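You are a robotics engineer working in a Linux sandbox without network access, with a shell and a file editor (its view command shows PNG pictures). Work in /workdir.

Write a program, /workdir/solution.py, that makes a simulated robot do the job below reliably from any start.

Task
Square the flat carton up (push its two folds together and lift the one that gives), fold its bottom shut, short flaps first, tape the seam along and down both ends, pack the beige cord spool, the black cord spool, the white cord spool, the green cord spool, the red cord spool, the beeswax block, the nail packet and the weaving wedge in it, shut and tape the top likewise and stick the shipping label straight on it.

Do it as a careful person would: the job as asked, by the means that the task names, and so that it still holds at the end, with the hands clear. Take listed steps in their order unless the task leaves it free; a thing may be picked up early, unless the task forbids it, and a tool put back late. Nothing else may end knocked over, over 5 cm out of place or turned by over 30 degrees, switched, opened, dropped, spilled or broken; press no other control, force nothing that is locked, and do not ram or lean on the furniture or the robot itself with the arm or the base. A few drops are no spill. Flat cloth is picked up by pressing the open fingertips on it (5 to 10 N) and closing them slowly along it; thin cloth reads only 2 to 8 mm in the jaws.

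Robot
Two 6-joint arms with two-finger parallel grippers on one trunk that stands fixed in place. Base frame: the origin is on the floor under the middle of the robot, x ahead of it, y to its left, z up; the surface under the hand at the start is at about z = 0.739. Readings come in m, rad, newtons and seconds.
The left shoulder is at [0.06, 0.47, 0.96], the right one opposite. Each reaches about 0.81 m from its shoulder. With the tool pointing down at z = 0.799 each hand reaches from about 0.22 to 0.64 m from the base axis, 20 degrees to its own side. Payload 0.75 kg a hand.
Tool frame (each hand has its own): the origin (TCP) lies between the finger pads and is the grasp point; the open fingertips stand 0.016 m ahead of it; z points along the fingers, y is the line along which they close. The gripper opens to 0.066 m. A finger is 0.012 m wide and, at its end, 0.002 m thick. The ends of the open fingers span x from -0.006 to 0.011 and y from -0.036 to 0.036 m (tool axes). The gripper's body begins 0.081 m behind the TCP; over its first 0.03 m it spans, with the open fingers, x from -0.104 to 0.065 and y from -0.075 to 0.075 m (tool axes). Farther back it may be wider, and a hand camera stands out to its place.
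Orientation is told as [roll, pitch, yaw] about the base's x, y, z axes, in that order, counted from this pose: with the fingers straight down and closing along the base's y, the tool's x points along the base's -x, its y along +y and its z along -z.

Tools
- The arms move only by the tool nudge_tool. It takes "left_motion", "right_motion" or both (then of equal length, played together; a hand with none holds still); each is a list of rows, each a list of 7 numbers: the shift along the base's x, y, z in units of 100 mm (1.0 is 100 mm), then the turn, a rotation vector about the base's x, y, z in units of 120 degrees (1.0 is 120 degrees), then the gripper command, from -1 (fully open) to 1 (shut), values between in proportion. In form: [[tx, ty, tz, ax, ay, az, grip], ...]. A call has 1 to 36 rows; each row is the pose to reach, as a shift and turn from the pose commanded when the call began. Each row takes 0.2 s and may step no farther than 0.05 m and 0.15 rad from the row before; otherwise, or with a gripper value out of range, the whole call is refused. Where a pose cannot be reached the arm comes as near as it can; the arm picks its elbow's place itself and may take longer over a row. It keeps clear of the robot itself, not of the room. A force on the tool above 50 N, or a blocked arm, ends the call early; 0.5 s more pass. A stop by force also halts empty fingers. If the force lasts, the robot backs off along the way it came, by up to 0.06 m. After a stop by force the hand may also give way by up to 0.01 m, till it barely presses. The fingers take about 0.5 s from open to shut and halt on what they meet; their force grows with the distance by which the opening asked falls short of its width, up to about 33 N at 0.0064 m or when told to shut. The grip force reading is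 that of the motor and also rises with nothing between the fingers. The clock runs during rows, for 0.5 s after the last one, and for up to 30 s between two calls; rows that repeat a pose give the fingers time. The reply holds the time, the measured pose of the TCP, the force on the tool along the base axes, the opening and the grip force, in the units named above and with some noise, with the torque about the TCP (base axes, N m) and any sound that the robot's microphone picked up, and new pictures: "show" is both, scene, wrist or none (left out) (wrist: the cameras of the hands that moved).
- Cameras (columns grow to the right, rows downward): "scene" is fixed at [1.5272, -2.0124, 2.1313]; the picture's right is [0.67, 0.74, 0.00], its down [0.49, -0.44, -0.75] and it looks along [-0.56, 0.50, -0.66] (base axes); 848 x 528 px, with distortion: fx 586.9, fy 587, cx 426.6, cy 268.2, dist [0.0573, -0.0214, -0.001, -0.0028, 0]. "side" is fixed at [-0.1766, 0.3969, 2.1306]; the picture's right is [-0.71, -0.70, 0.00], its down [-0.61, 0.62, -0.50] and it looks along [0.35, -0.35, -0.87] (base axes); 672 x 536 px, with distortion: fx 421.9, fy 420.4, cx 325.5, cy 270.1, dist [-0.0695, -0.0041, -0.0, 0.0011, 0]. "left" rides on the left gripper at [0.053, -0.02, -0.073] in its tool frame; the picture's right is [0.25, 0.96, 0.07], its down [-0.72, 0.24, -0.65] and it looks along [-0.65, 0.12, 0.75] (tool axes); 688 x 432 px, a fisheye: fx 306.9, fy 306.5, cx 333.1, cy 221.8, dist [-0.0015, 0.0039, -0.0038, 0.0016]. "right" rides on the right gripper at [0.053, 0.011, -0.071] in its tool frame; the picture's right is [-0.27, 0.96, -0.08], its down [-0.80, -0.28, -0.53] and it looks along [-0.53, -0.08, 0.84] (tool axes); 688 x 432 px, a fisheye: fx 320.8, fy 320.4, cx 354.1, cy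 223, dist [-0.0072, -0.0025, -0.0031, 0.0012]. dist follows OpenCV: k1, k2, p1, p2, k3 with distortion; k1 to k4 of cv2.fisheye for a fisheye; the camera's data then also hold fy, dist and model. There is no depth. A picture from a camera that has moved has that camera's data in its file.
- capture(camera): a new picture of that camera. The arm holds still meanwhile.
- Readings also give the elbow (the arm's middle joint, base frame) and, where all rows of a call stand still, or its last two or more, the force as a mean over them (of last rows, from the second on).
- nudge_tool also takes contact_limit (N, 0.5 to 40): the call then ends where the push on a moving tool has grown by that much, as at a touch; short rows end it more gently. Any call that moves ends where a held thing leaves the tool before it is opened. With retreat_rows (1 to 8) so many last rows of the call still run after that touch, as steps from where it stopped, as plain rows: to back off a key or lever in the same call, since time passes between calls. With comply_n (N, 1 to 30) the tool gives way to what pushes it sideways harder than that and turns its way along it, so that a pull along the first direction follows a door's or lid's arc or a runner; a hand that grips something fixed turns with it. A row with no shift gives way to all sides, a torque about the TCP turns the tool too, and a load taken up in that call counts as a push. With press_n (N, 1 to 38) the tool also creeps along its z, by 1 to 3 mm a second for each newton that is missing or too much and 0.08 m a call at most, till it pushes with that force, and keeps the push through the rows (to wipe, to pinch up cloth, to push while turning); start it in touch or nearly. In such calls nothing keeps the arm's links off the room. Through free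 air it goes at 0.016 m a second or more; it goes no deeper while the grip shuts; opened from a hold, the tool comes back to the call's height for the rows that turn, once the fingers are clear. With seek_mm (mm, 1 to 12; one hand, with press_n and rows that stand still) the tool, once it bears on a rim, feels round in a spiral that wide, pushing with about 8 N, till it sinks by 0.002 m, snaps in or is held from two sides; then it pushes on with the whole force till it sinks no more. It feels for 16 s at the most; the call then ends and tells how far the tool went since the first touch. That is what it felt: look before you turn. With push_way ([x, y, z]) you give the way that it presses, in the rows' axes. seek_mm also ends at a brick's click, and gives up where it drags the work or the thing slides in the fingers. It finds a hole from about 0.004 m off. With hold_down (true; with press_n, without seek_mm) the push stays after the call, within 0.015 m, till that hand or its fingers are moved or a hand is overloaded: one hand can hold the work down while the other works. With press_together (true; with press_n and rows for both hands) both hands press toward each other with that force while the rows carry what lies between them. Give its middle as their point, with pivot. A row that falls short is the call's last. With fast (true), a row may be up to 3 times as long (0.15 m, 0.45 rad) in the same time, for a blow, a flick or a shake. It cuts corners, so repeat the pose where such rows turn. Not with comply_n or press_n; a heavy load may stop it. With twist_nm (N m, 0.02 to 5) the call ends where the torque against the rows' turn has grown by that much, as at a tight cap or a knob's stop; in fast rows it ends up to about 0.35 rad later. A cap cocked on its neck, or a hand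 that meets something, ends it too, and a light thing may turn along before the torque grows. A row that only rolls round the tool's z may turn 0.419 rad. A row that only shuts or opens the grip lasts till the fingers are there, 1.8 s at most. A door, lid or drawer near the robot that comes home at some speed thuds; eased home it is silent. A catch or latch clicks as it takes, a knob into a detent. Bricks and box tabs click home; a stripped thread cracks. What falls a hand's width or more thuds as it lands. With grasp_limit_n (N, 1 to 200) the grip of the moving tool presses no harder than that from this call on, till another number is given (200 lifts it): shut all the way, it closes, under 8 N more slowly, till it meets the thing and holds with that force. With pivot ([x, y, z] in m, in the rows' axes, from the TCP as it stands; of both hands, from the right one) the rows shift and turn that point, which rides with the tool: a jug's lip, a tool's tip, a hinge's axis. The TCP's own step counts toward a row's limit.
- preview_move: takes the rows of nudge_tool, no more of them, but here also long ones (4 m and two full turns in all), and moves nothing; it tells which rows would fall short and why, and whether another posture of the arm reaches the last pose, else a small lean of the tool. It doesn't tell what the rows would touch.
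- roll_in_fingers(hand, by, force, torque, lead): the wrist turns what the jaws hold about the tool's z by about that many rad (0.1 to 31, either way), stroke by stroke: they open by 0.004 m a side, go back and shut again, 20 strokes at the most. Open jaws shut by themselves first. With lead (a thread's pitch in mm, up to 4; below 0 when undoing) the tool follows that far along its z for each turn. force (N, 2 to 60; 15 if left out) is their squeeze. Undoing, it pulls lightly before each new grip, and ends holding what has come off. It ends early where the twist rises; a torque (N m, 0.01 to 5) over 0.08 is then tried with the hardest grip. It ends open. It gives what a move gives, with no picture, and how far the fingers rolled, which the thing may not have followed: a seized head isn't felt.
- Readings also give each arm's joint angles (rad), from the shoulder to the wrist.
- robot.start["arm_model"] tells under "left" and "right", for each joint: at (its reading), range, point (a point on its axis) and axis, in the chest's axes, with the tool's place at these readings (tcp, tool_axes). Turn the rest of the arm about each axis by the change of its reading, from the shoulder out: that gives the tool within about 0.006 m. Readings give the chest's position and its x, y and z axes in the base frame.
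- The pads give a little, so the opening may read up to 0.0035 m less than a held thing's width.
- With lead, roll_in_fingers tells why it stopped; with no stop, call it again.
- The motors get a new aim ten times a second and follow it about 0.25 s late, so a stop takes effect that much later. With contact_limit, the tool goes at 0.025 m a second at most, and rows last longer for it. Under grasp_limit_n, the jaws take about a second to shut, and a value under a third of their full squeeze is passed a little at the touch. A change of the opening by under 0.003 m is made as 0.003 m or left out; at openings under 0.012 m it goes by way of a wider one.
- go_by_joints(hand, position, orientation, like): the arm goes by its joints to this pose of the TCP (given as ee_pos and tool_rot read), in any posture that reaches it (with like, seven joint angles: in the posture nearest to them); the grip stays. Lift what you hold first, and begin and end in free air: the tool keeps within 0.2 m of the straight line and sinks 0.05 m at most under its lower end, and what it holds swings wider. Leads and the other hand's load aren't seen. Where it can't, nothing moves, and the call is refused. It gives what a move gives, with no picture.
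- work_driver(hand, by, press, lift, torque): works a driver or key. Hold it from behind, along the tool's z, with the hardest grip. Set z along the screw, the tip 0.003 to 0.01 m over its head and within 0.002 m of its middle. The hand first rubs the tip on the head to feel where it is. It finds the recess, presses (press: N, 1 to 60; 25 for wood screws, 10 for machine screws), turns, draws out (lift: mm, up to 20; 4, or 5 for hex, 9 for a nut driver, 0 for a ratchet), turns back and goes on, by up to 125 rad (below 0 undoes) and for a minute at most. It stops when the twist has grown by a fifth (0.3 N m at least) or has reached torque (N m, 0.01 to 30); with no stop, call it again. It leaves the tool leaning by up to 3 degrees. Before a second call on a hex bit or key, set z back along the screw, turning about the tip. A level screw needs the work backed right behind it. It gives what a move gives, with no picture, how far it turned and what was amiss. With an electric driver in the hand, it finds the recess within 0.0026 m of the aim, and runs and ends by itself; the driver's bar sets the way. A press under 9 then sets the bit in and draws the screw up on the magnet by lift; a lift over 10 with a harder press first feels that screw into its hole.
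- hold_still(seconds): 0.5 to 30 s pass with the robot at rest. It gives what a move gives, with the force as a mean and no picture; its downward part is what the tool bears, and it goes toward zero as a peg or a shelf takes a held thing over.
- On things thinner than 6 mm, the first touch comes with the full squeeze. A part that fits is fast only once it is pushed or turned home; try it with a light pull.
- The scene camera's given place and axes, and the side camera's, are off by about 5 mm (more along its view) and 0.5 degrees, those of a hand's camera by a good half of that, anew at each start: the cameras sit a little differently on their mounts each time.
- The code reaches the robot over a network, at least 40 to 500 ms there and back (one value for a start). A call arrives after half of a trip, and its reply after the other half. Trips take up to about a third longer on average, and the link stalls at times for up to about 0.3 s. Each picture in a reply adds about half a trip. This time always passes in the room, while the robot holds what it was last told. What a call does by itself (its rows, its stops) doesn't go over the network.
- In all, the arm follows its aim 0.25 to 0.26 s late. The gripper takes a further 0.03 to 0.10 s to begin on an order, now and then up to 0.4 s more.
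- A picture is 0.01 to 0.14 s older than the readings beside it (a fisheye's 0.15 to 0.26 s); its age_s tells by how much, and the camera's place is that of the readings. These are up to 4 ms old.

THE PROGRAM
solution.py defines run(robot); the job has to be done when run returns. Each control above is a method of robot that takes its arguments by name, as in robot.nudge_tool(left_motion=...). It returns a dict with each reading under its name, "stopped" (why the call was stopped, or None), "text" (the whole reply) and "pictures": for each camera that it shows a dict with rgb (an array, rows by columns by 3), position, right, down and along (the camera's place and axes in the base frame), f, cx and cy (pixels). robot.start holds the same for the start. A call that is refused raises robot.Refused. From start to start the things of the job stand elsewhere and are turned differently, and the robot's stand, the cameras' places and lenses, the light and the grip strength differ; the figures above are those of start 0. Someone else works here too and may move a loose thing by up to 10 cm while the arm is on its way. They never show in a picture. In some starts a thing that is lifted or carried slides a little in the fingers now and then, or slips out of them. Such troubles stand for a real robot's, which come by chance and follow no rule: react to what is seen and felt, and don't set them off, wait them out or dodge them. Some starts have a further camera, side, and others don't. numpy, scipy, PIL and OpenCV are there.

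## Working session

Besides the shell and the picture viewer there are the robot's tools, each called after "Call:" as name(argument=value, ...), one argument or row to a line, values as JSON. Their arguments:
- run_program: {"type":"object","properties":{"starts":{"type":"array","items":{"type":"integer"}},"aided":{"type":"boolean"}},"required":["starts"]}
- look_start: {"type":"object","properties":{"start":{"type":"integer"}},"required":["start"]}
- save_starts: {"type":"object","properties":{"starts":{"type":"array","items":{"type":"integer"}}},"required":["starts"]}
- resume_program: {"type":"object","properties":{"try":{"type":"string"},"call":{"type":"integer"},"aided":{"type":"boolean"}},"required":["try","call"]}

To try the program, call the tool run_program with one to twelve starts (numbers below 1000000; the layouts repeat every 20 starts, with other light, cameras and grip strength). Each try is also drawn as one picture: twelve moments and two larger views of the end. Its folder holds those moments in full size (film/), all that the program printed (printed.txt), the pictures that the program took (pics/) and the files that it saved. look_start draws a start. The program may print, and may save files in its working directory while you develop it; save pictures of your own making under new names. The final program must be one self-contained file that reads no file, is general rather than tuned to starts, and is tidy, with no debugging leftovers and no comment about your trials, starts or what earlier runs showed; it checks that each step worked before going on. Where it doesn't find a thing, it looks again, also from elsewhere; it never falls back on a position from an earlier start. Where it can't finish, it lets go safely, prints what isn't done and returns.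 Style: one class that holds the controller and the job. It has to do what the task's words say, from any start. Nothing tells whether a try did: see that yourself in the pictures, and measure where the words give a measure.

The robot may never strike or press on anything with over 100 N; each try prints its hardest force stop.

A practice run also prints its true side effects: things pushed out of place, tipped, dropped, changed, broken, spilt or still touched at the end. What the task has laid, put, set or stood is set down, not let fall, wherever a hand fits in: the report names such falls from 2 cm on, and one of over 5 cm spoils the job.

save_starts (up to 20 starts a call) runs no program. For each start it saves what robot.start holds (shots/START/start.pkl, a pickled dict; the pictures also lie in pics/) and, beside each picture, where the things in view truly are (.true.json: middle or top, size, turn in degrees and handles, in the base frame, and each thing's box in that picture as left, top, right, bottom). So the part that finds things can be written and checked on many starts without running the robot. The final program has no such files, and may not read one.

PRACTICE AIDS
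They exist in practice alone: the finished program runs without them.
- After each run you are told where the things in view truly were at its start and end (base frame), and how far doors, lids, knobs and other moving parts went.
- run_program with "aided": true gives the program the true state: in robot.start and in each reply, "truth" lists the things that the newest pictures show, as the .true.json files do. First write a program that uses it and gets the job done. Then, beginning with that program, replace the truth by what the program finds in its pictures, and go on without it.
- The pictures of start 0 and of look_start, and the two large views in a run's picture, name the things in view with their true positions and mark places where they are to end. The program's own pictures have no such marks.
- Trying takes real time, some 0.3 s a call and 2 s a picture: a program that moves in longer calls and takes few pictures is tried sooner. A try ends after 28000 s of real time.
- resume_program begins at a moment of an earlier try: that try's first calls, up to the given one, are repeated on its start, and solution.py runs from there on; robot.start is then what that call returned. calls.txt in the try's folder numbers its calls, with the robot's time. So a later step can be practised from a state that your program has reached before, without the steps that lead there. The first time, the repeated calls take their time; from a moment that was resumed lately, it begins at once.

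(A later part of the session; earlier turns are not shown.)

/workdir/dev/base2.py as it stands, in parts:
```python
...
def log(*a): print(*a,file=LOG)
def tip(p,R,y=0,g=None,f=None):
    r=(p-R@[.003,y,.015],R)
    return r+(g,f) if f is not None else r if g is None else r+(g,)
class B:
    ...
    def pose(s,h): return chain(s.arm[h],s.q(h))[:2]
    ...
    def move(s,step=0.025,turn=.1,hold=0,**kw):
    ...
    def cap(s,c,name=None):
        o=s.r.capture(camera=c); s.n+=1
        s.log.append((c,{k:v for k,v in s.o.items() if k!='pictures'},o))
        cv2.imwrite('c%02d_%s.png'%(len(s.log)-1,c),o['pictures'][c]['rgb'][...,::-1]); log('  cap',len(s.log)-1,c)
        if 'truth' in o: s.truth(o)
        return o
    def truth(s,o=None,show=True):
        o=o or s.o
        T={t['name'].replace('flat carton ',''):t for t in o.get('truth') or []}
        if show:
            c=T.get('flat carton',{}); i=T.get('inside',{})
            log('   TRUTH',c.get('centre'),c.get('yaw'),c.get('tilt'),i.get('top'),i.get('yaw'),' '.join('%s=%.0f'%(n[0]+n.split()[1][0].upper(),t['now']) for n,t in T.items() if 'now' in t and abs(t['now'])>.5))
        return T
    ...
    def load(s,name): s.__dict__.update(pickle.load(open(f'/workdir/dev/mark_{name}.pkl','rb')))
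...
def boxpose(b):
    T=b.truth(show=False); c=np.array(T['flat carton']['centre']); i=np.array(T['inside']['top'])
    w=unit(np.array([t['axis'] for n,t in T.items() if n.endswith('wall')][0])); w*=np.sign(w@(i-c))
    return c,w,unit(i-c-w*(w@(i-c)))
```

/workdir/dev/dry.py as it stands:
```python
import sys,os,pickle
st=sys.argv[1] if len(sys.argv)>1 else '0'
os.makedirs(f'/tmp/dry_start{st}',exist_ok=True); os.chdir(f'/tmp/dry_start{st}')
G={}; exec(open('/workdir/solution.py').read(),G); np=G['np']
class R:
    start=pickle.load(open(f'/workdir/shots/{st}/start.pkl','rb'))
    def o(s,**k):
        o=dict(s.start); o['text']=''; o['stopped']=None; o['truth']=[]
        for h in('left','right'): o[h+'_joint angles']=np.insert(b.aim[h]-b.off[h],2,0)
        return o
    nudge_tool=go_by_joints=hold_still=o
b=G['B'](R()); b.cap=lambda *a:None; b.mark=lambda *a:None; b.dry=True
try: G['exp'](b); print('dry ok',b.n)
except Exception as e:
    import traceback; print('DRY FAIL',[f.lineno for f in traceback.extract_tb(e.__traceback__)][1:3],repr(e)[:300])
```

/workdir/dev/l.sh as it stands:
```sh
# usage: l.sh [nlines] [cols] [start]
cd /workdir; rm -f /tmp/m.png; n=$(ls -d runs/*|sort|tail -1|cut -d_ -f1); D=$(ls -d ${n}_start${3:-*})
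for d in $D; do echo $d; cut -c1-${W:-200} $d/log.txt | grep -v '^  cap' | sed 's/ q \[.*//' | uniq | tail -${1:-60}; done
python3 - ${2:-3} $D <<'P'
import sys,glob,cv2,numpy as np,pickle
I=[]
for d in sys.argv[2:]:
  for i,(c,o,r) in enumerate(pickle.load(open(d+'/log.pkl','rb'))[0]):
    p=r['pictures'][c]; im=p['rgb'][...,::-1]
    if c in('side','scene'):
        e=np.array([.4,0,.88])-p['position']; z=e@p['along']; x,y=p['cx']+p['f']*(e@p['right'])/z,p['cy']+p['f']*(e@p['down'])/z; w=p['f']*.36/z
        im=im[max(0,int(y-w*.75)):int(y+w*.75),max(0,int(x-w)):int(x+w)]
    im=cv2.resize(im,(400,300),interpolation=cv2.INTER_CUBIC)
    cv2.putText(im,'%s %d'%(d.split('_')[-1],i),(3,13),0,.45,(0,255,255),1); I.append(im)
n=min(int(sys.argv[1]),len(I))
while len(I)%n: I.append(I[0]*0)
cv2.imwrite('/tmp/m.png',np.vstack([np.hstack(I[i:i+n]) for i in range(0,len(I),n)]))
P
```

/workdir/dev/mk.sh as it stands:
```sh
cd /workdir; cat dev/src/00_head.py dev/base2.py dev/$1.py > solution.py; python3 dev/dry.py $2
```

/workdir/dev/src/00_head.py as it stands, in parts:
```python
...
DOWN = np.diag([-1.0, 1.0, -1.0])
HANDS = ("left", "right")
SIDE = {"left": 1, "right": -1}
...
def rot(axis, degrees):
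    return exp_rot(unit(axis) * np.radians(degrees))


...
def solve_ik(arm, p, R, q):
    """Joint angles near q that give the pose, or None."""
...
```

Call:
run_program(
  starts=[0,3,11],
  aided=true,
)

```text
start 0: the program ran to its end; ended at 69 s after 24 calls; force stops 0; side effects: mo carton back top is still touched; picture: runs/024_start0/film.png
truly, at the start (base frame, m): flat carton middle [0.435, 0.1, 0.741], turned -93.0 degrees; beige cord spool middle [0.423, 0.411, 0.761], turned -72.0 degrees; flat carton inside top [0.39, 0.102, 0.828], turned -93.0 degrees; black cord spool middle [0.318, 0.325, 0.761], turned -52.0 degrees; white cord spool middle [0.34, 0.416, 0.761], turned 34.0 degrees; green cord spool middle [0.618, 0.433, 0.761], turned 58.0 degrees; red cord spool middle [0.554, 0.403, 0.761], turned 98.0 degrees; beeswax block middle [0.501, 0.32, 0.751], turned -81.0 degrees; nail packet middle [0.411, 0.338, 0.755], turned -13.0 degrees; weaving wedge middle [0.619, 0.325, 0.749], turned -83.0 degrees; shipping label middle [0.565, -0.292, 0.814], turned -93.0 degrees; flat carton back bottom flap middle [0.332, -0.065, 0.751], turned to 0.0 degrees (shut 90.0, open 0.0); flat carton front bottom flap middle [0.341, 0.105, 0.741], turned to 0.0 degrees (shut 90.0, open 0.0); flat carton left bottom flap middle [0.347, 0.14, 0.748], turned to 0.0 degrees (shut 90.0, open 0.0); flat carton back wall middle [0.426, -0.07, 0.751], turned to 178.0 degrees (shut 90.0, open 0.0); flat carton left wall middle [0.436, 0.135, 0.748], turned to 2.0 degrees (shut 90.0, open 0.0)
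truly, at the end (base frame, m): flat carton middle [0.398, 0.103, 0.741], turned -87.0 degrees; beige cord spool middle [0.423, 0.411, 0.761], turned -72.0 degrees; flat carton inside top [0.353, 0.101, 0.828], turned -87.0 degrees; black cord spool middle [0.318, 0.325, 0.761], turned -52.0 degrees; white cord spool middle [0.34, 0.416, 0.761], turned 34.0 degrees; green cord spool middle [0.618, 0.433, 0.761], turned 58.0 degrees; red cord spool middle [0.554, 0.403, 0.761], turned 98.0 degrees; beeswax block middle [0.501, 0.32, 0.751], turned -81.0 degrees; nail packet middle [0.411, 0.338, 0.755], turned -13.0 degrees; weaving wedge middle [0.619, 0.325, 0.749], turned -83.0 degrees; shipping label middle [0.565, -0.292, 0.814], turned -93.0 degrees; flat carton left bottom flap middle [0.304, 0.161, 0.805], turned to 0.0 degrees (shut 90.0, open 0.0); flat carton right top flap middle [0.497, -0.072, 0.803], turned to 0.0 degrees (shut 90.0, open 0.0); flat carton back top flap middle [0.498, -0.009, 0.866], turned to 1.7 degrees (shut 90.0, open 0.0); flat carton left wall middle [0.394, 0.166, 0.805], turned to 46.1 degrees (shut 90.0, open 0.0); flat carton right wall middle [0.407, -0.077, 0.803], turned to 46.1 degrees (shut 90.0, open 0.0)
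truly, parts that move: flat carton back bottom flap turns from 90 (shut) to 0 (open) degrees: 0 at the start, 0 to 0.1 on the way, 0.1 at the end; flat carton front bottom flap turns from 90 (shut) to 0 (open) degrees: 0 at the start, 0 to 0.1 on the way, 0.1 at the end; flat carton left bottom flap turns from 90 (shut) to 0 (open) degrees: 0 at the start, 0 to 0 on the way, 0 at the end; flat carton back wall turns from 90 (shut) to 0 (open) degrees: 178 at the start, 45 to 178 on the way, 134.1 at the end; flat carton left wall turns from 90 (shut) to 0 (open) degrees: 2 at the start, 2 to 135 on the way, 46.1 at the end; flat carton left top flap turns from 90 (shut) to 0 (open) degrees: 0 at the start, 0 to 0 on the way, 0 at the end; flat carton front top flap turns from 90 (shut) to 0 (open) degrees: 0 at the start, 0 to 0 on the way, 0 at the end; flat carton back top flap turns from 90 (shut) to 0 (open) degrees: 0 at the start, 0 to 1.7 on the way, 1.7 at the end

start 3: the program ran to its end; ended at 12 s after 6 calls; force stops 0; side effects: mo carton is still touched; mo carton back is still touched; mo carton left is still touched; picture: runs/024_start3/film.png
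truly, at the start (base frame, m): flat carton middle [0.458, 0.104, 0.744], turned -97.0 degrees; beige cord spool middle [0.557, 0.399, 0.763], turned -100.0 degrees; flat carton inside top [0.414, 0.11, 0.831], turned -97.0 degrees; black cord spool middle [0.459, 0.385, 0.763], turned -62.0 degrees; white cord spool middle [0.329, 0.388, 0.763], turned 26.0 degrees; green cord spool middle [0.421, 0.277, 0.763], turned 36.0 degrees; red cord spool middle [0.537, 0.479, 0.763], turned 126.0 degrees; beeswax block middle [0.622, 0.322, 0.754], turned 97.0 degrees; nail packet middle [0.423, 0.511, 0.758], turned 27.0 degrees; weaving wedge middle [0.517, 0.281, 0.753], turned 91.0 degrees; shipping label middle [0.635, -0.277, 0.818], turned -101.0 degrees; flat carton back bottom flap middle [0.343, -0.052, 0.754], turned to 0.0 degrees (shut 90.0, open 0.0); flat carton front bottom flap middle [0.365, 0.116, 0.744], turned to 0.0 degrees (shut 90.0, open 0.0); flat carton left bottom flap middle [0.373, 0.15, 0.751], turned to 0.0 degrees (shut 90.0, open 0.0); flat carton back wall middle [0.436, -0.064, 0.754], turned to 178.0 degrees (shut 90.0, open 0.0); flat carton left wall middle [0.462, 0.139, 0.751], turned to 2.0 degrees (shut 90.0, open 0.0)
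truly, at the end (base frame, m): flat carton middle [0.46, 0.104, 0.744], turned -97.0 degrees; beige cord spool middle [0.557, 0.399, 0.763], turned -100.0 degrees; flat carton inside top [0.416, 0.11, 0.831], turned -97.0 degrees; black cord spool middle [0.459, 0.385, 0.763], turned -62.0 degrees; white cord spool middle [0.329, 0.388, 0.763], turned 26.0 degrees; green cord spool middle [0.421, 0.277, 0.763], turned 36.0 degrees; red cord spool middle [0.537, 0.479, 0.763], turned 126.0 degrees; beeswax block middle [0.622, 0.322, 0.754], turned 97.0 degrees; nail packet middle [0.423, 0.511, 0.758], turned 27.0 degrees; weaving wedge middle [0.517, 0.281, 0.753], turned 91.0 degrees; shipping label middle [0.635, -0.277, 0.818], turned -101.0 degrees; flat carton left wall middle [0.464, 0.139, 0.751], turned to 2.0 degrees (shut 90.0, open 0.0); flat carton right wall middle [0.433, -0.099, 0.747], turned to 2.0 degrees (shut 90.0, open 0.0); flat carton left top flap middle [0.553, 0.128, 0.751], turned to 0.0 degrees (shut 90.0, open 0.0); flat carton back wall middle [0.438, -0.064, 0.754], turned to 178.0 degrees (shut 90.0, open 0.0); flat carton left bottom flap middle [0.375, 0.151, 0.751], turned to 0.0 degrees (shut 90.0, open 0.0)
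truly, parts that move: flat carton back bottom flap turns from 90 (shut) to 0 (open) degrees: 0 at the start, 0 to 0 on the way, 0 at the end; flat carton front bottom flap turns from 90 (shut) to 0 (open) degrees: 0 at the start, 0 to 0 on the way, 0 at the end; flat carton left bottom flap turns from 90 (shut) to 0 (open) degrees: 0 at the start, 0 to 0 on the way, 0 at the end; flat carton back wall turns from 90 (shut) to 0 (open) degrees: 178 at the start, 177.9 to 178 on the way, 178 at the end; flat carton left wall turns from 90 (shut) to 0 (open) degrees: 2 at the start, 2 to 2.1 on the way, 2 at the end; flat carton left top flap turns from 90 (shut) to 0 (open) degrees: 0 at the start, 0 to 0 on the way, 0 at the end; flat carton front top flap turns from 90 (shut) to 0 (open) degrees: 0 at the start, 0 to 0 on the way, 0 at the end; flat carton back top flap turns from 90 (shut) to 0 (open) degrees: 0 at the start, 0 to 0 on the way, 0 at the end

start 11: the program ran to its end; ended at 59 s after 24 calls; force stops 0; side effects: mo carton right top is still touched; picture: runs/024_start11/film.png
truly, at the start (base frame, m): flat carton middle [0.445, 0.098, 0.739], turned -89.0 degrees; beige cord spool middle [0.322, 0.342, 0.757], turned -84.0 degrees; flat carton inside top [0.401, 0.097, 0.825], turned -89.0 degrees; black cord spool middle [0.421, 0.413, 0.757], turned -47.0 degrees; white cord spool middle [0.498, 0.418, 0.757], turned -9.0 degrees; green cord spool middle [0.325, 0.413, 0.757], turned 54.0 degrees; red cord spool middle [0.406, 0.348, 0.757], turned 126.0 degrees; beeswax block middle [0.502, 0.314, 0.749], turned -100.0 degrees; nail packet middle [0.628, 0.395, 0.752], turned -69.0 degrees; weaving wedge middle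 [0.604, 0.262, 0.747], turned -107.0 degrees; shipping label middle [0.603, -0.284, 0.812], turned -89.0 degrees; flat carton front bottom flap middle [0.351, 0.096, 0.739], turned to 0.0 degrees (shut 90.0, open 0.0); flat carton back bottom flap middle [0.355, -0.074, 0.748], turned to 0.0 degrees (shut 90.0, open 0.0); flat carton left bottom flap middle [0.355, 0.131, 0.746], turned to 0.0 degrees (shut 90.0, open 0.0); flat carton back wall middle [0.449, -0.072, 0.748], turned to 178.0 degrees (shut 90.0, open 0.0); flat carton left wall middle [0.444, 0.133, 0.746], turned to 2.0 degrees (shut 90.0, open 0.0)
truly, at the end (base frame, m): flat carton middle [0.398, -0.151, 0.739], turned -67.0 degrees; beige cord spool middle [0.322, 0.342, 0.757], turned -84.0 degrees; black cord spool middle [0.421, 0.413, 0.757], turned -47.0 degrees; white cord spool middle [0.498, 0.418, 0.757], turned -9.0 degrees; green cord spool middle [0.325, 0.413, 0.757], turned 54.0 degrees; red cord spool middle [0.406, 0.348, 0.757], turned 126.0 degrees; beeswax block middle [0.502, 0.314, 0.749], turned -100.0 degrees; nail packet middle [0.628, 0.395, 0.752], turned -69.0 degrees; weaving wedge middle [0.604, 0.262, 0.747], turned -107.0 degrees; shipping label middle [0.603, -0.284, 0.812], turned -89.0 degrees; flat carton right top flap middle [0.507, -0.177, 0.806], turned to -0.3 degrees (shut 90.0, open 0.0); flat carton back top flap middle [0.442, -0.013, 0.871], turned to 1.5 degrees (shut 90.0, open 0.0); flat carton left wall middle [0.329, 0.011, 0.804], turned to 130.2 degrees (shut 90.0, open 0.0); flat carton front top flap middle [0.484, -0.114, 0.739], turned to 1.1 degrees (shut 90.0, open 0.0); flat carton right wall middle [0.424, -0.212, 0.807], turned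 to 130.2 degrees (shut 90.0, open 0.0); flat carton left top flap middle [0.412, 0.047, 0.804], turned to 0.0 degrees (shut 90.0, open 0.0)
truly, parts that move: flat carton front bottom flap turns from 90 (shut) to 0 (open) degrees: 0 at the start, 0 to 0 on the way, 0 at the end; flat carton back bottom flap turns from 90 (shut) to 0 (open) degrees: 0 at the start, 0 to 0 on the way, 0 at the end; flat carton left bottom flap turns from 90 (shut) to 0 (open) degrees: 0 at the start, 0 to 0 on the way, 0 at the end; flat carton back wall turns from 90 (shut) to 0 (open) degrees: 178 at the start, 45 to 178 on the way, 45 at the end; flat carton left wall turns from 90 (shut) to 0 (open) degrees: 2 at the start, 2 to 135 on the way, 130.2 at the end; flat carton left top flap turns from 90 (shut) to 0 (open) degrees: 0 at the start, -1.5 to 0 on the way, 0 at the end; flat carton front top flap turns from 90 (shut) to 0 (open) degrees: 0 at the start, 0 to 1.1 on the way, 1.1 at the end; flat carton back top flap turns from 90 (shut) to 0 (open) degrees: 0 at the start, 0 to 4.5 on the way, 1.5 at the end
```

```bash
cd /workdir && sh dev/l.sh 24 6 | grep -v '^#1[2-6]'
```

```text
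runs/024_start0
#8 r t29 [ 0.41  -0.15   0.925] e [ 7 -8  3] [-0.2 -0.9 -0.8] F [ 1 -4  1] gap0
   TRUTH [0.405, -0.046, 0.831] -91.0 48 [0.359, -0.11, 0.889] -91.0 lW=135 bW=45
   TRUTH [0.405, -0.046, 0.832] -91.0 48 [0.36, -0.11, 0.889] -91.0 lW=135 rW=135 bW=45
   TRUTH [0.398, -0.013, 0.741] -90.0 0 [0.354, -0.013, 0.828] -90.0 lW=92 rW=92 bW=88
   TRUTH [0.399, -0.029, 0.741] -91.0 0 [0.355, -0.029, 0.828] -91.0 lW=93 rW=93
   TRUTH [0.399, -0.027, 0.741] -91.0 0 [0.354, -0.027, 0.828] -91.0 rW=92 lW=92
   TRUTH [0.399, -0.027, 0.741] -91.0 0 [0.354, -0.026, 0.828] -91.0 lW=92 bW=88
   TRUTH [0.4, -0.013, 0.741] -90.0 0 [0.356, -0.013, 0.828] -90.0 lW=92 bW=88
   TRUTH [0.4, -0.013, 0.741] -90.0 0 [0.356, -0.013, 0.828] -90.0 lW=92 bW=88
#18 l t55 [0.408 0.13  0.858] e [ 5  4 -2] [ 0.1 -0.1  0.8] F [-2 11  3] gap0
#18 r t55 [ 0.401 -0.149  0.85 ] e [ 3  0 -2] [-0.3 -0.  -0.4] F [ -2 -11   3] gap66
   TRUTH [0.403, -0.007, 0.741] -90.0 0 [0.358, -0.007, 0.828] -90.0 lW=90 bW=90
#20 l t63 [0.323 0.102 0.912] e [ 5 -2  6] [-0.7 -0.3  0.4] F [0 1 2] gap0
#20 r t63 [ 0.466 -0.085  0.907] e [-22  24   1] [0.7 0.2 3.4] F [-9 -6  1] gap66
   TRUTH [0.397, 0.099, 0.741] -87.0 0 [0.353, 0.097, 0.828] -87.0 bT=2 bW=118 lW=62
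#22 l t66 [0.322 0.102 0.888] e [ 4 -3  7] [-0.8 -0.3  0.6] F [ 0 -1  3] gap0
#22 r t66 [ 0.464 -0.084  0.879] e [-23  25  -2] [0.6 0.7 3.1] F [-3 -2  2] gap66
   TRUTH [0.397, 0.104, 0.741] -87.0 0 [0.353, 0.101, 0.828] -87.0 bT=2 bW=134 lW=46
   TRUTH [0.398, 0.103, 0.741] -87.0 0 [0.353, 0.101, 0.828] -87.0 bT=2 lW=46
MARK up0 24
runs/024_start11
   TRUTH [0.403, -0.003, 0.74] -90.0 0 [0.358, -0.004, 0.826] -90.0 lW=88 bW=92
#8 l t26 [0.415 0.048 0.927] e [12 10 -6] [ 0.8 -0.1  1.4] F [-1  6 -4] gap0
#8 r t26 [ 0.41  -0.152  0.923] e [ 7 -9  2] [ 0.1 -0.6 -1.2] F [-1 -5  1] gap0
   TRUTH [0.408, -0.045, 0.83] -92.0 48 [0.363, -0.109, 0.888] -92.0 lW=135 bW=45
   TRUTH [0.4, -0.011, 0.739] -90.0 0 [0.355, -0.01, 0.825] -90.0 lW=91 bW=89
   TRUTH [0.4, -0.012, 0.739] -90.0 0 [0.355, -0.012, 0.825] -90.0 lW=84 bW=96
   TRUTH [0.4, -0.012, 0.739] -90.0 0 [0.356, -0.012, 0.825] -90.0 lW=84 bW=96
   TRUTH [0.402, -0.012, 0.739] -89.0 0 [0.358, -0.013, 0.825] -89.0 lW=92 bW=88
   TRUTH [0.402, -0.012, 0.739] -89.0 0 [0.358, -0.012, 0.825] -89.0 lW=92 bW=88
#18 l t48 [0.407 0.131 0.856] e [ 5  5 -3] [0.3 0.  1.1] F [-5 15  1] gap0
#18 r t48 [ 0.4   -0.15   0.848] e [ 2 -1 -2] [-0.2  0.3 -0.4] F [ -2 -12   1] gap65
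   TRUTH [0.406, -0.006, 0.739] -90.0 0 [0.361, -0.007, 0.826] -90.0 lW=91 bW=89
#20 l t55 [0.323 0.104 0.908] e [5 0 3] [-0.4 -0.1  0.8] F [1 0 1] gap0
#20 r t55 [ 0.467 -0.085  0.905] e [-21  24   1] [0.6 0.6 3. ] F [-10  -6   2] gap66
   TRUTH [0.343, -0.081, 0.771] -68.0 15 [0.316, -0.116, 0.858] -68.0 lT=-1 lW=127 bT=4 bW=53
#22 l t57 [0.323 0.103 0.883] e [ 5 -1  4] [-0.4  0.   0.8] F [1 0 1] gap0
#22 r t57 [ 0.465 -0.084  0.886] e [-22  26   7] [1.  0.4 3.2] F [4 3 9] gap66
   TRUTH [0.353, -0.105, 0.763] -68.0 11 [0.323, -0.134, 0.851] -68.0 lT=-2 lW=135 rT=-1 bW=45 bT=4
   TRUTH [0.398, -0.151, 0.739] -67.0 0 [0.357, -0.168, 0.826] -67.0 bT=2 lW=130 fT=1 rW=130
MARK up11 24
runs/024_start3
#2 r t5 [ 0.42  -0.212  0.82 ] e [ 0  1 -4] [-0.2  0.5  0.2] F [ 5  2 -3] gap66
#3 l t7 [0.48  0.239 0.759] e [2 0 0] [-0.  -0.2  0.1] F [-5  2  2] gap0
#3 r t7 [ 0.423 -0.201  0.764] e [1 1 0] [ 0.2 -0.4 -0.2] F [-3 -2  2] gap0
   TRUTH [0.459, 0.104, 0.744] -97.0 0 [0.415, 0.11, 0.831] -97.0 lW=2 bW=178
   TRUTH [0.46, 0.104, 0.744] -97.0 0 [0.415, 0.11, 0.831] -97.0 lW=2 bW=178
   TEXT: stopped in row 1 (left hand): the arm was blocked; the commanded pose is now the measured one
   TRUTH [0.46, 0.104, 0.744] -97.0 0 [0.416, 0.11, 0.831] -97.0 lW=2 bW=178
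n.py", line 189, in run
    try: exp(b)
         ~~~^^^
  File "solution.py", line 226, in exp
    arc([(6,22),(10,20),(14,15),(20,12),(30,7)])
    ~~~^^^^^^^^^^^^^^^^^^^^^^^^^^^^^^^^^^^^^^^^^
  File "solution.py", line 224, in arc
    def arc(L,**k): go([at(*x) for x in L],**k)
                    ~~^^^^^^^^^^^^^^^^^^^^^^^^^
  File "solution.py", line 223, in go
    b.move(left=[w[0] for w in W],right=[w[1] for w in W],**{'step':.005,'quiet':True,**k}); chk()
                                                                                             ~~~^^
  File "solution.py", line 221, in chk
    b.truth(); assert not b.o['stopped']
                      ^^^^^^^^^^^^^^^^^^
AssertionError
```

View /tmp/m.png

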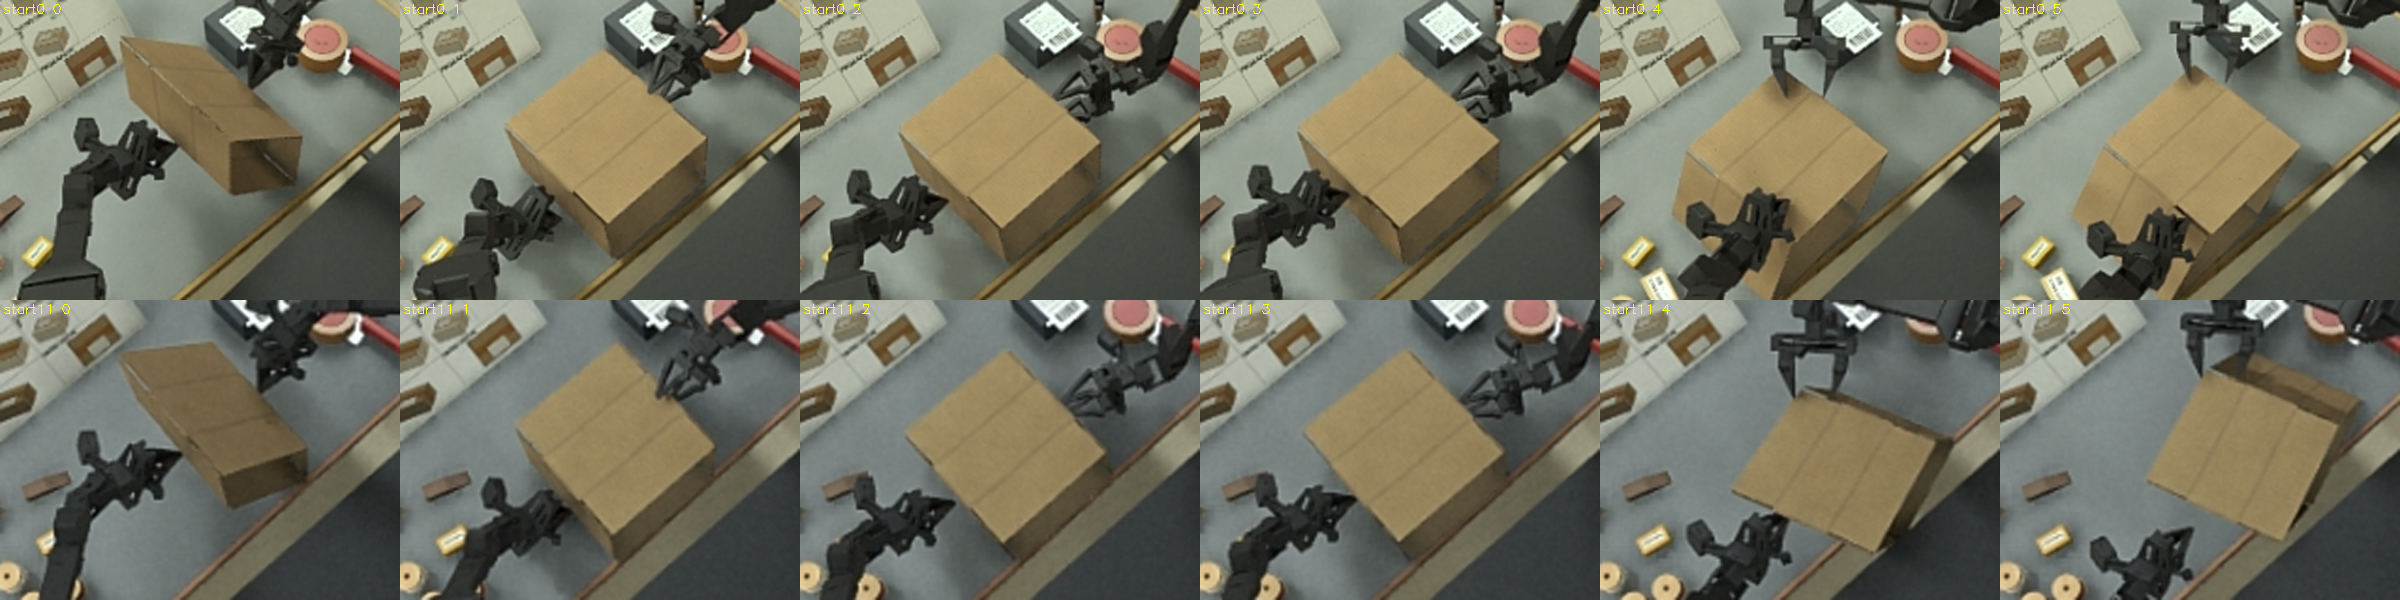

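```bash
cd /workdir && ls runs/024_start0/film; cat runs/024_start0/calls.txt | tail -9; cat > dev/e13.py <<'E'
def exp(b):
    c,u,v=b.F; zt=c[2]; cam='side'
    def side(h,tilt,yaw=0): return rot(Z,yaw)@rot(X,-SIDE[h]*tilt)@DOWN
    def go(W,**k):
        b.move(left=[w[0] for w in W],right=[w[1] for w in W],**{'step':.005,'quiet':True,**k}); b.truth()
        if hasattr(b,'dry'): return
        cc,w,n=boxpose(b); Rb=np.array([np.cross(w,n),w,n])
        pl,Rl=b.pose('left'); pr,Rr=b.pose('right')
        log('  tips',*[Rb@(p-cc) for p in(pl+Rl@[.003,0,.015],pr+Rr@[.003,.034,.015],pr+Rr@[.003,-.034,.015])])
    def hold(M,roll,yaw,F,beta,gap=0):
        Rb=rot(Z,yaw)@rot(Y,roll); s,t=Rb@Y,Rb@Z; M=np.array(M)+zt*Z+.025*t
        return tip(M+(.1237+gap)*s,rot(Z,yaw*.5)@side('left',np.interp(roll,[0,90],[55,60])),f=-F*s),tip(M-(.1237+gap)*s,Rb@side('right',90,-beta),f=F*s)
    calls=pickle.load(open('/workdir/runs/024_start0/log.pkl','rb'))[1]
    for h,g,cl in zip(HANDS,hold([.40,-.01,.088],0,0,8,20),calls[-8:-6]):
        b.aim[h]=solve_ik(b.arm[h],g[0],g[1],cl[1][-1]); b.sent[h]=cl[1][-1]; b.push[h]=g[3]
    b.gap={'left':0,'right':.066}
    b.cap('side')
    for x in[([.40,-.01,.10],0,0,8,20),([.40,-.01,.13],0,0,8,20),([.40,-.01,.16],15,2,8,22),([.40,-.01,.185],30,5,8,25),([.395,-.012,.185],45,12,8,27),([.39,-.015,.185],60,20,8,30),([.385,-.017,.175],75,30,8,34),([.38,-.02,.16],90,40,8,38)]:
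        go([hold(*x)],step=.01,turn=.07,quiet=False)
    b.cap('side')
E
sh dev/mk.sh e13
```

```text
00_0s.png
01_7s.png
02_16s.png
03_22s.png
04_29s.png
05_40s.png
06_40s.png
07_46s.png
08_53s.png
09_63s.png
10_68s.png
11_69s.png
16 52.7 s nudge_tool
17 53.1 s capture
18 55.3 s nudge_tool
19 55.8 s capture
20 63.2 s nudge_tool
21 63.7 s capture
22 66.0 s nudge_tool
23 68.0 s nudge_tool
24 68.5 s capture
dry ok 8
```

Call:
resume_program(
  try="024_start0",
  call=18,
  aided=true,
)

```text
start 0: the program ran to its end; ended at 72 s after 10 calls; force stops 0; side effects: mo carton back is still touched; mo carton back top is still touched; picture: runs/025_start0/film.png
truly, at the start (base frame, m): flat carton middle [0.435, 0.1, 0.741], turned -93.0 degrees; beige cord spool middle [0.423, 0.411, 0.761], turned -72.0 degrees; flat carton inside top [0.39, 0.102, 0.828], turned -93.0 degrees; black cord spool middle [0.318, 0.325, 0.761], turned -52.0 degrees; white cord spool middle [0.34, 0.416, 0.761], turned 34.0 degrees; green cord spool middle [0.618, 0.433, 0.761], turned 58.0 degrees; red cord spool middle [0.554, 0.403, 0.761], turned 98.0 degrees; beeswax block middle [0.501, 0.32, 0.751], turned -81.0 degrees; nail packet middle [0.411, 0.338, 0.755], turned -13.0 degrees; weaving wedge middle [0.619, 0.325, 0.749], turned -83.0 degrees; shipping label middle [0.565, -0.292, 0.814], turned -93.0 degrees; flat carton back bottom flap middle [0.332, -0.065, 0.751], turned to 0.0 degrees (shut 90.0, open 0.0); flat carton front bottom flap middle [0.341, 0.105, 0.741], turned to 0.0 degrees (shut 90.0, open 0.0); flat carton left bottom flap middle [0.347, 0.14, 0.748], turned to 0.0 degrees (shut 90.0, open 0.0); flat carton back wall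 middle [0.426, -0.07, 0.751], turned to 178.0 degrees (shut 90.0, open 0.0); flat carton left wall middle [0.436, 0.135, 0.748], turned to 2.0 degrees (shut 90.0, open 0.0)
truly, at the end (base frame, m): flat carton middle [0.383, 0.097, 0.741], turned -87.0 degrees; beige cord spool middle [0.423, 0.411, 0.761], turned -72.0 degrees; flat carton inside top [0.339, 0.095, 0.828], turned -87.0 degrees; black cord spool middle [0.318, 0.325, 0.761], turned -52.0 degrees; white cord spool middle [0.34, 0.416, 0.761], turned 34.0 degrees; green cord spool middle [0.618, 0.433, 0.761], turned 58.0 degrees; red cord spool middle [0.554, 0.403, 0.761], turned 98.0 degrees; beeswax block middle [0.501, 0.32, 0.751], turned -81.0 degrees; nail packet middle [0.411, 0.338, 0.755], turned -13.0 degrees; weaving wedge middle [0.619, 0.325, 0.749], turned -83.0 degrees; shipping label middle [0.565, -0.292, 0.814], turned -93.0 degrees; flat carton back bottom flap middle [0.294, 0.015, 0.896], turned to 0.1 degrees (shut 90.0, open 0.0); flat carton right top flap middle [0.482, -0.058, 0.817], turned to -0.0 degrees (shut 90.0, open 0.0); flat carton back wall middle [0.388, 0.02, 0.896], turned to 117.3 degrees (shut 90.0, open 0.0); flat carton back top flap middle [0.481, 0.025, 0.894], turned to 2.3 degrees (shut 90.0, open 0.0); flat carton right wall middle [0.392, -0.063, 0.818], turned to 62.7 degrees (shut 90.0, open 0.0)
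truly, parts that move: flat carton back bottom flap turns from 90 (shut) to 0 (open) degrees: 0 at the start, 0 to 0.1 on the way, 0.1 at the end; flat carton front bottom flap turns from 90 (shut) to 0 (open) degrees: 0 at the start, 0 to 0 on the way, 0 at the end; flat carton left bottom flap turns from 90 (shut) to 0 (open) degrees: 0 at the start, 0 to 0 on the way, 0 at the end; flat carton back wall turns from 90 (shut) to 0 (open) degrees: 178 at the start, 45 to 178 on the way, 117.3 at the end; flat carton left wall turns from 90 (shut) to 0 (open) degrees: 2 at the start, 2 to 135 on the way, 62.7 at the end; flat carton left top flap turns from 90 (shut) to 0 (open) degrees: 0 at the start, 0 to 0 on the way, 0 at the end; flat carton front top flap turns from 90 (shut) to 0 (open) degrees: 0 at the start, 0 to 0.1 on the way, 0.1 at the end; flat carton back top flap turns from 90 (shut) to 0 (open) degrees: 0 at the start, 0 to 2.3 on the way, 2.3 at the end
```

```bash
cd /workdir && sh dev/l.sh 44 6
```

```text
runs/025_start0
   TRUTH [0.403, -0.007, 0.741] -90.0 0 [0.358, -0.007, 0.828] -90.0 lW=90 bW=90
#2 l t57 [0.406 0.13  0.869] e [ 3  3 -3] [0.2 0.1 0.1] F [ 1  8 -6] gap0
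#2 r t57 [ 0.399 -0.149  0.862] e [ 1 -1 -2] [-0.3  0.3 -0.2] F [ 2 -9 -7] gap66
   TRUTH [0.4, -0.008, 0.752] -90.0 1 [0.356, -0.007, 0.839] -90.0 lW=90 bW=90
  tips [ 0.125 -0.001  0.109] [-0.127 -0.001  0.143] [-0.127 -0.002  0.075]
#3 l t59 [0.407 0.129 0.9  ] e [ 4  3 -3] [0.3 0.1 0.1] F [ 0 10 -6] gap0
#3 r t59 [ 0.398 -0.149  0.891] e [ 1  0 -3] [-0.4  0.3 -0.1] F [ 2 -9 -7] gap66
   TRUTH [0.4, -0.008, 0.782] -90.0 0 [0.356, -0.008, 0.869] -90.0 lW=90 bW=90
  tips [ 0.126 -0.001  0.108] [-0.125 -0.001  0.143] [-0.126 -0.001  0.075]
#4 l t61 [0.396 0.115 0.934] e [ -9 -12   2] [-0.5 -0.1 -1.7] F [ 0  0 -4] gap0
#4 r t61 [ 0.398 -0.135  0.925] e [-10  14   2] [-0.  -0.5  2.3] F [-1  0 -4] gap66
   TRUTH [0.386, 0.067, 0.741] -87.0 0 [0.341, 0.065, 0.828] -87.0 bW=104 lW=76
  tips [ 0.034 -0.008  0.185] [-0.187 -0.013  0.216] [-0.188  0.004  0.15 ]
#5 l t63 [0.395 0.115 0.957] e [ -9 -12   3] [-0.3  0.  -1.7] F [ 4 -2 -3] gap0
#5 r t63 [ 0.408 -0.131  0.948] e [-14  16   0] [-0.3 -0.3  2.8] F [ 0  0 -4] gap66
   TRUTH [0.386, 0.067, 0.741] -87.0 0 [0.341, 0.065, 0.828] -87.0 bW=104 lW=76
  tips [ 0.034 -0.008  0.208] [-0.183 -0.031  0.234] [-0.186  0.003  0.175]
#6 l t64 [0.381 0.117 0.953] e [-7 -9  3] [-0.4 -0.2 -0.9] F [ 5 -2 -2] gap0
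#6 r t64 [ 0.423 -0.127  0.945] e [-15  18   0] [ 0.2 -0.1  3. ] F [-4 -2  2] gap66
   TRUTH [0.386, 0.067, 0.741] -87.0 0 [0.341, 0.065, 0.828] -87.0 bW=104 lW=76
  tips [0.036 0.005 0.204] [-0.176 -0.05   0.225] [-0.186 -0.003  0.176]
#7 l t67 [0.365 0.115 0.949] e [-4 -7  4] [-0.2 -0.4 -0.8] F [ 5 -3 -2] gap0
#7 r t67 [ 0.438 -0.119  0.941] e [-18  20   1] [0.2 0.1 2.9] F [-4 -3  1] gap66
   TRUTH [0.386, 0.067, 0.741] -87.0 0 [0.341, 0.065, 0.828] -87.0 bW=104 lW=76
  tips [0.035 0.02  0.2  ] [-0.164 -0.067  0.213] [-0.184 -0.012  0.179]
#8 l t68 [0.344 0.113 0.933] e [ 1 -3  5] [-0.6 -0.2 -0.2] F [ 5 -3 -3] gap0
#8 r t68 [ 0.453 -0.103  0.927] e [-20  22   1] [0.4 0.3 3. ] F [-6 -3  1] gap66
   TRUTH [0.386, 0.067, 0.741] -87.0 0 [0.341, 0.065, 0.828] -87.0 bW=104 lW=76
  tips [0.034 0.04  0.185] [-0.144 -0.081  0.189] [-0.177 -0.024  0.171]
#9 l t71 [0.323 0.104 0.91 ] e [5 0 3] [-0.5 -0.3  0.9] F [ 1 -1  3] gap0
#9 r t71 [ 0.466 -0.085  0.908] e [-22  24   2] [0.6 0.6 3.5] F [-10  -6   1] gap66
   TRUTH [0.383, 0.097, 0.741] -87.0 0 [0.339, 0.095, 0.828] -87.0 bW=117 bT=2 lW=63
  tips [-0.004  0.058  0.161] [-0.155 -0.089  0.159] [-0.199 -0.037  0.159]
   TRUTH [0.383, 0.097, 0.741] -87.0 0 [0.339, 0.095, 0.828] -87.0 bW=117 bT=2 lW=63
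```

```bash
cd /workdir && python3 - <<'P'
s=open('dev/e13.py').read()
a=s.index("    for x in[")
s=s[:a]+'''    go([hold([.40,-.01,.13],0,0,8,20)],step=.01)
    for i in range(1,11):
        go([hold([.40,-.01,.13+.004*i],2*i,.27*i,8,20+.27*i)],step=.01,turn=.07,quiet=False)
'''
open('dev/e13.py','w').write(s)
P
sh dev/mk.sh e13
```

```text
dry ok 11
```

Call:
resume_program(
  try="024_start0",
  call=18,
  aided=true,
)

```text
start 0: the program ran to its end; ended at 58 s after 2 calls; force stops 0; side effects: mo carton right is still touched; mo carton left is still touched; picture: runs/026_start0/film.png
truly, at the start (base frame, m): flat carton middle [0.435, 0.1, 0.741], turned -93.0 degrees; beige cord spool middle [0.423, 0.411, 0.761], turned -72.0 degrees; flat carton inside top [0.39, 0.102, 0.828], turned -93.0 degrees; black cord spool middle [0.318, 0.325, 0.761], turned -52.0 degrees; white cord spool middle [0.34, 0.416, 0.761], turned 34.0 degrees; green cord spool middle [0.618, 0.433, 0.761], turned 58.0 degrees; red cord spool middle [0.554, 0.403, 0.761], turned 98.0 degrees; beeswax block middle [0.501, 0.32, 0.751], turned -81.0 degrees; nail packet middle [0.411, 0.338, 0.755], turned -13.0 degrees; weaving wedge middle [0.619, 0.325, 0.749], turned -83.0 degrees; shipping label middle [0.565, -0.292, 0.814], turned -93.0 degrees; flat carton back bottom flap middle [0.332, -0.065, 0.751], turned to 0.0 degrees (shut 90.0, open 0.0); flat carton front bottom flap middle [0.341, 0.105, 0.741], turned to 0.0 degrees (shut 90.0, open 0.0); flat carton left bottom flap middle [0.347, 0.14, 0.748], turned to 0.0 degrees (shut 90.0, open 0.0); flat carton back wall middle [0.426, -0.07, 0.751], turned to 178.0 degrees (shut 90.0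, open 0.0); flat carton left wall middle [0.436, 0.135, 0.748], turned to 2.0 degrees (shut 90.0, open 0.0)
truly, at the end (base frame, m): flat carton middle [0.4, -0.007, 0.783], turned -91.0 degrees; beige cord spool middle [0.423, 0.411, 0.761], turned -72.0 degrees; black cord spool middle [0.318, 0.325, 0.761], turned -52.0 degrees; green cord spool middle [0.618, 0.433, 0.761], turned 58.0 degrees; red cord spool middle [0.554, 0.403, 0.761], turned 98.0 degrees; beeswax block middle [0.501, 0.32, 0.751], turned -81.0 degrees; nail packet middle [0.411, 0.338, 0.755], turned -13.0 degrees; weaving wedge middle [0.619, 0.325, 0.749], turned -83.0 degrees; shipping label middle [0.565, -0.292, 0.814], turned -93.0 degrees; flat carton right wall middle [0.399, -0.129, 0.87], turned to 90.1 degrees (shut 90.0, open 0.0); flat carton left wall middle [0.401, 0.115, 0.87], turned to 90.1 degrees (shut 90.0, open 0.0); flat carton left top flap middle [0.491, 0.114, 0.869], turned to 0.0 degrees (shut 90.0, open 0.0); flat carton right bottom flap middle [0.309, -0.128, 0.87], turned to 0.0 degrees (shut 90.0, open 0.0); flat carton right top flap middle [0.489, -0.13, 0.869], turned to -0.0 degrees (shut 90.0, open 0.0); flat carton left bottom flap middle [0.311, 0.116, 0.87], turned to 0.0 degrees (shut 90.0, open 0.0); flat carton back wall middle [0.4, -0.007, 0.956], turned to 89.9 degrees (shut 90.0, open 0.0)
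truly, parts that move: flat carton back bottom flap turns from 90 (shut) to 0 (open) degrees: 0 at the start, 0 to 0 on the way, 0 at the end; flat carton front bottom flap turns from 90 (shut) to 0 (open) degrees: 0 at the start, 0 to 0 on the way, 0 at the end; flat carton left bottom flap turns from 90 (shut) to 0 (open) degrees: 0 at the start, 0 to 0 on the way, 0 at the end; flat carton back wall turns from 90 (shut) to 0 (open) degrees: 178 at the start, 89.9 to 178 on the way, 89.9 at the end; flat carton left wall turns from 90 (shut) to 0 (open) degrees: 2 at the start, 2 to 90.1 on the way, 90.1 at the end; flat carton right wall turns from 90 (shut) to 0 (open) degrees: 90.1 at the start, 90.1 to 90.1 on the way, 90.1 at the end; flat carton left top flap turns from 90 (shut) to 0 (open) degrees: 0 at the start, 0 to 0 on the way, 0 at the end; flat carton right bottom flap turns from 90 (shut) to 0 (open) degrees: 0 at the start, 0 to 0 on the way, 0 at the end
```

```bash
cd /workdir && sh dev/l.sh 50 6 | head -44
```

```text
runs/026_start0
   TRUTH [0.403, -0.007, 0.741] -90.0 0 None None rW=90 lW=90
   TRUTH [0.4, -0.007, 0.783] -91.0 0 None None rW=90 lW=90
Traceback (most recent call last):
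  File "solution.py", line 189, in run
    try: exp(b)
         ~~~^^^
  File "solution.py", line 224, in exp
    go([hold([.40,-.01,.13],0,0,8,20)],step=.01)
    ~~^^^^^^^^^^^^^^^^^^^^^^^^^^^^^^^^^^^^^^^^^^
  File "solution.py", line 213, in go
    cc,w,n=boxpose(b); Rb=np.array([np.cross(w,n),w,n])
           ~~~~~~~^^^
  File "solution.py", line 204, in boxpose
    T=b.truth(show=False); c=np.array(T['flat carton']['centre']); i=np.array(T['inside']['top'])
                                                                              ~^^^^^^^^^^
KeyError: 'inside'
```

```bash
cd /workdir && sed -i "s/^    b.cap('side')\$/    b.cap('scene'); b.cap('side')/" dev/e13.py && sed -i 's/^        cc,w,n=boxpose(b); Rb=.*/        T=b.truth(show=False); cc=np.array(T["flat carton"]["centre"]); Rb=np.eye(3)/' dev/e13.py && sh dev/mk.sh e13
```

```text
dry ok 11
```

Call:
resume_program(
  try="024_start0",
  call=18,
  aided=true,
)

```text
start 0: the program ran to its end; ended at 71 s after 13 calls; force stops 0; side effects: none; picture: runs/027_start0/film.png
truly, at the start (base frame, m): flat carton middle [0.435, 0.1, 0.741], turned -93.0 degrees; beige cord spool middle [0.423, 0.411, 0.761], turned -72.0 degrees; flat carton inside top [0.39, 0.102, 0.828], turned -93.0 degrees; black cord spool middle [0.318, 0.325, 0.761], turned -52.0 degrees; white cord spool middle [0.34, 0.416, 0.761], turned 34.0 degrees; green cord spool middle [0.618, 0.433, 0.761], turned 58.0 degrees; red cord spool middle [0.554, 0.403, 0.761], turned 98.0 degrees; beeswax block middle [0.501, 0.32, 0.751], turned -81.0 degrees; nail packet middle [0.411, 0.338, 0.755], turned -13.0 degrees; weaving wedge middle [0.619, 0.325, 0.749], turned -83.0 degrees; shipping label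 middle [0.565, -0.292, 0.814], turned -93.0 degrees; flat carton back bottom flap middle [0.332, -0.065, 0.751], turned to 0.0 degrees (shut 90.0, open 0.0); flat carton front bottom flap middle [0.341, 0.105, 0.741], turned to 0.0 degrees (shut 90.0, open 0.0); flat carton left bottom flap middle [0.347, 0.14, 0.748], turned to 0.0 degrees (shut 90.0, open 0.0); flat carton back wall middle [0.426, -0.07, 0.751], turned to 178.0 degrees (shut 90.0, open 0.0); flat carton left wall middle [0.436, 0.135, 0.748], turned to 2.0 degrees (shut 90.0, open 0.0)
truly, at the end (base frame, m): flat carton middle [0.409, 0.083, 0.741], turned -89.0 degrees; beige cord spool middle [0.423, 0.411, 0.761], turned -72.0 degrees; flat carton inside top [0.364, 0.081, 0.828], turned -89.0 degrees; black cord spool middle [0.318, 0.325, 0.761], turned -52.0 degrees; white cord spool middle [0.34, 0.416, 0.761], turned 34.0 degrees; green cord spool middle [0.618, 0.433, 0.761], turned 58.0 degrees; red cord spool middle [0.554, 0.403, 0.761], turned 98.0 degrees; beeswax block middle [0.501, 0.32, 0.751], turned -81.0 degrees; weaving wedge middle [0.619, 0.325, 0.749], turned -83.0 degrees; shipping label middle [0.565, -0.292, 0.814], turned -93.0 degrees; flat carton back wall middle [0.41, 0.044, 0.91], turned to 103.1 degrees (shut 90.0, open 0.0); flat carton back bottom flap middle [0.316, 0.042, 0.91], turned to 0.1 degrees (shut 90.0, open 0.0); flat carton back top flap middle [0.503, 0.047, 0.91], turned to 0.2 degrees (shut 90.0, open 0.0); flat carton right wall middle [0.412, -0.058, 0.825], turned to 76.9 degrees (shut 90.0, open 0.0); flat carton left wall middle [0.406, 0.185, 0.826], turned to 76.9 degrees (shut 90.0, open 0.0); flat carton right bottom flap middle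 [0.322, -0.061, 0.825], turned to -0.0 degrees (shut 90.0, open 0.0)
truly, parts that move: flat carton back bottom flap turns from 90 (shut) to 0 (open) degrees: 0 at the start, 0 to 0.1 on the way, 0.1 at the end; flat carton front bottom flap turns from 90 (shut) to 0 (open) degrees: 0 at the start, 0 to 0 on the way, 0 at the end; flat carton left bottom flap turns from 90 (shut) to 0 (open) degrees: 0 at the start, 0 to 0 on the way, 0 at the end; flat carton back wall turns from 90 (shut) to 0 (open) degrees: 178 at the start, 103.1 to 178 on the way, 103.1 at the end; flat carton left wall turns from 90 (shut) to 0 (open) degrees: 2 at the start, 2 to 90.6 on the way, 76.9 at the end; flat carton right wall turns from 90 (shut) to 0 (open) degrees: 90.1 at the start, 63.3 to 90.6 on the way, 76.9 at the end; flat carton left top flap turns from 90 (shut) to 0 (open) degrees: 0 at the start, 0 to 0 on the way, 0 at the end; flat carton right bottom flap turns from 90 (shut) to 0 (open) degrees: 0 at the start, 0 to 0 on the way, -0 at the end
```

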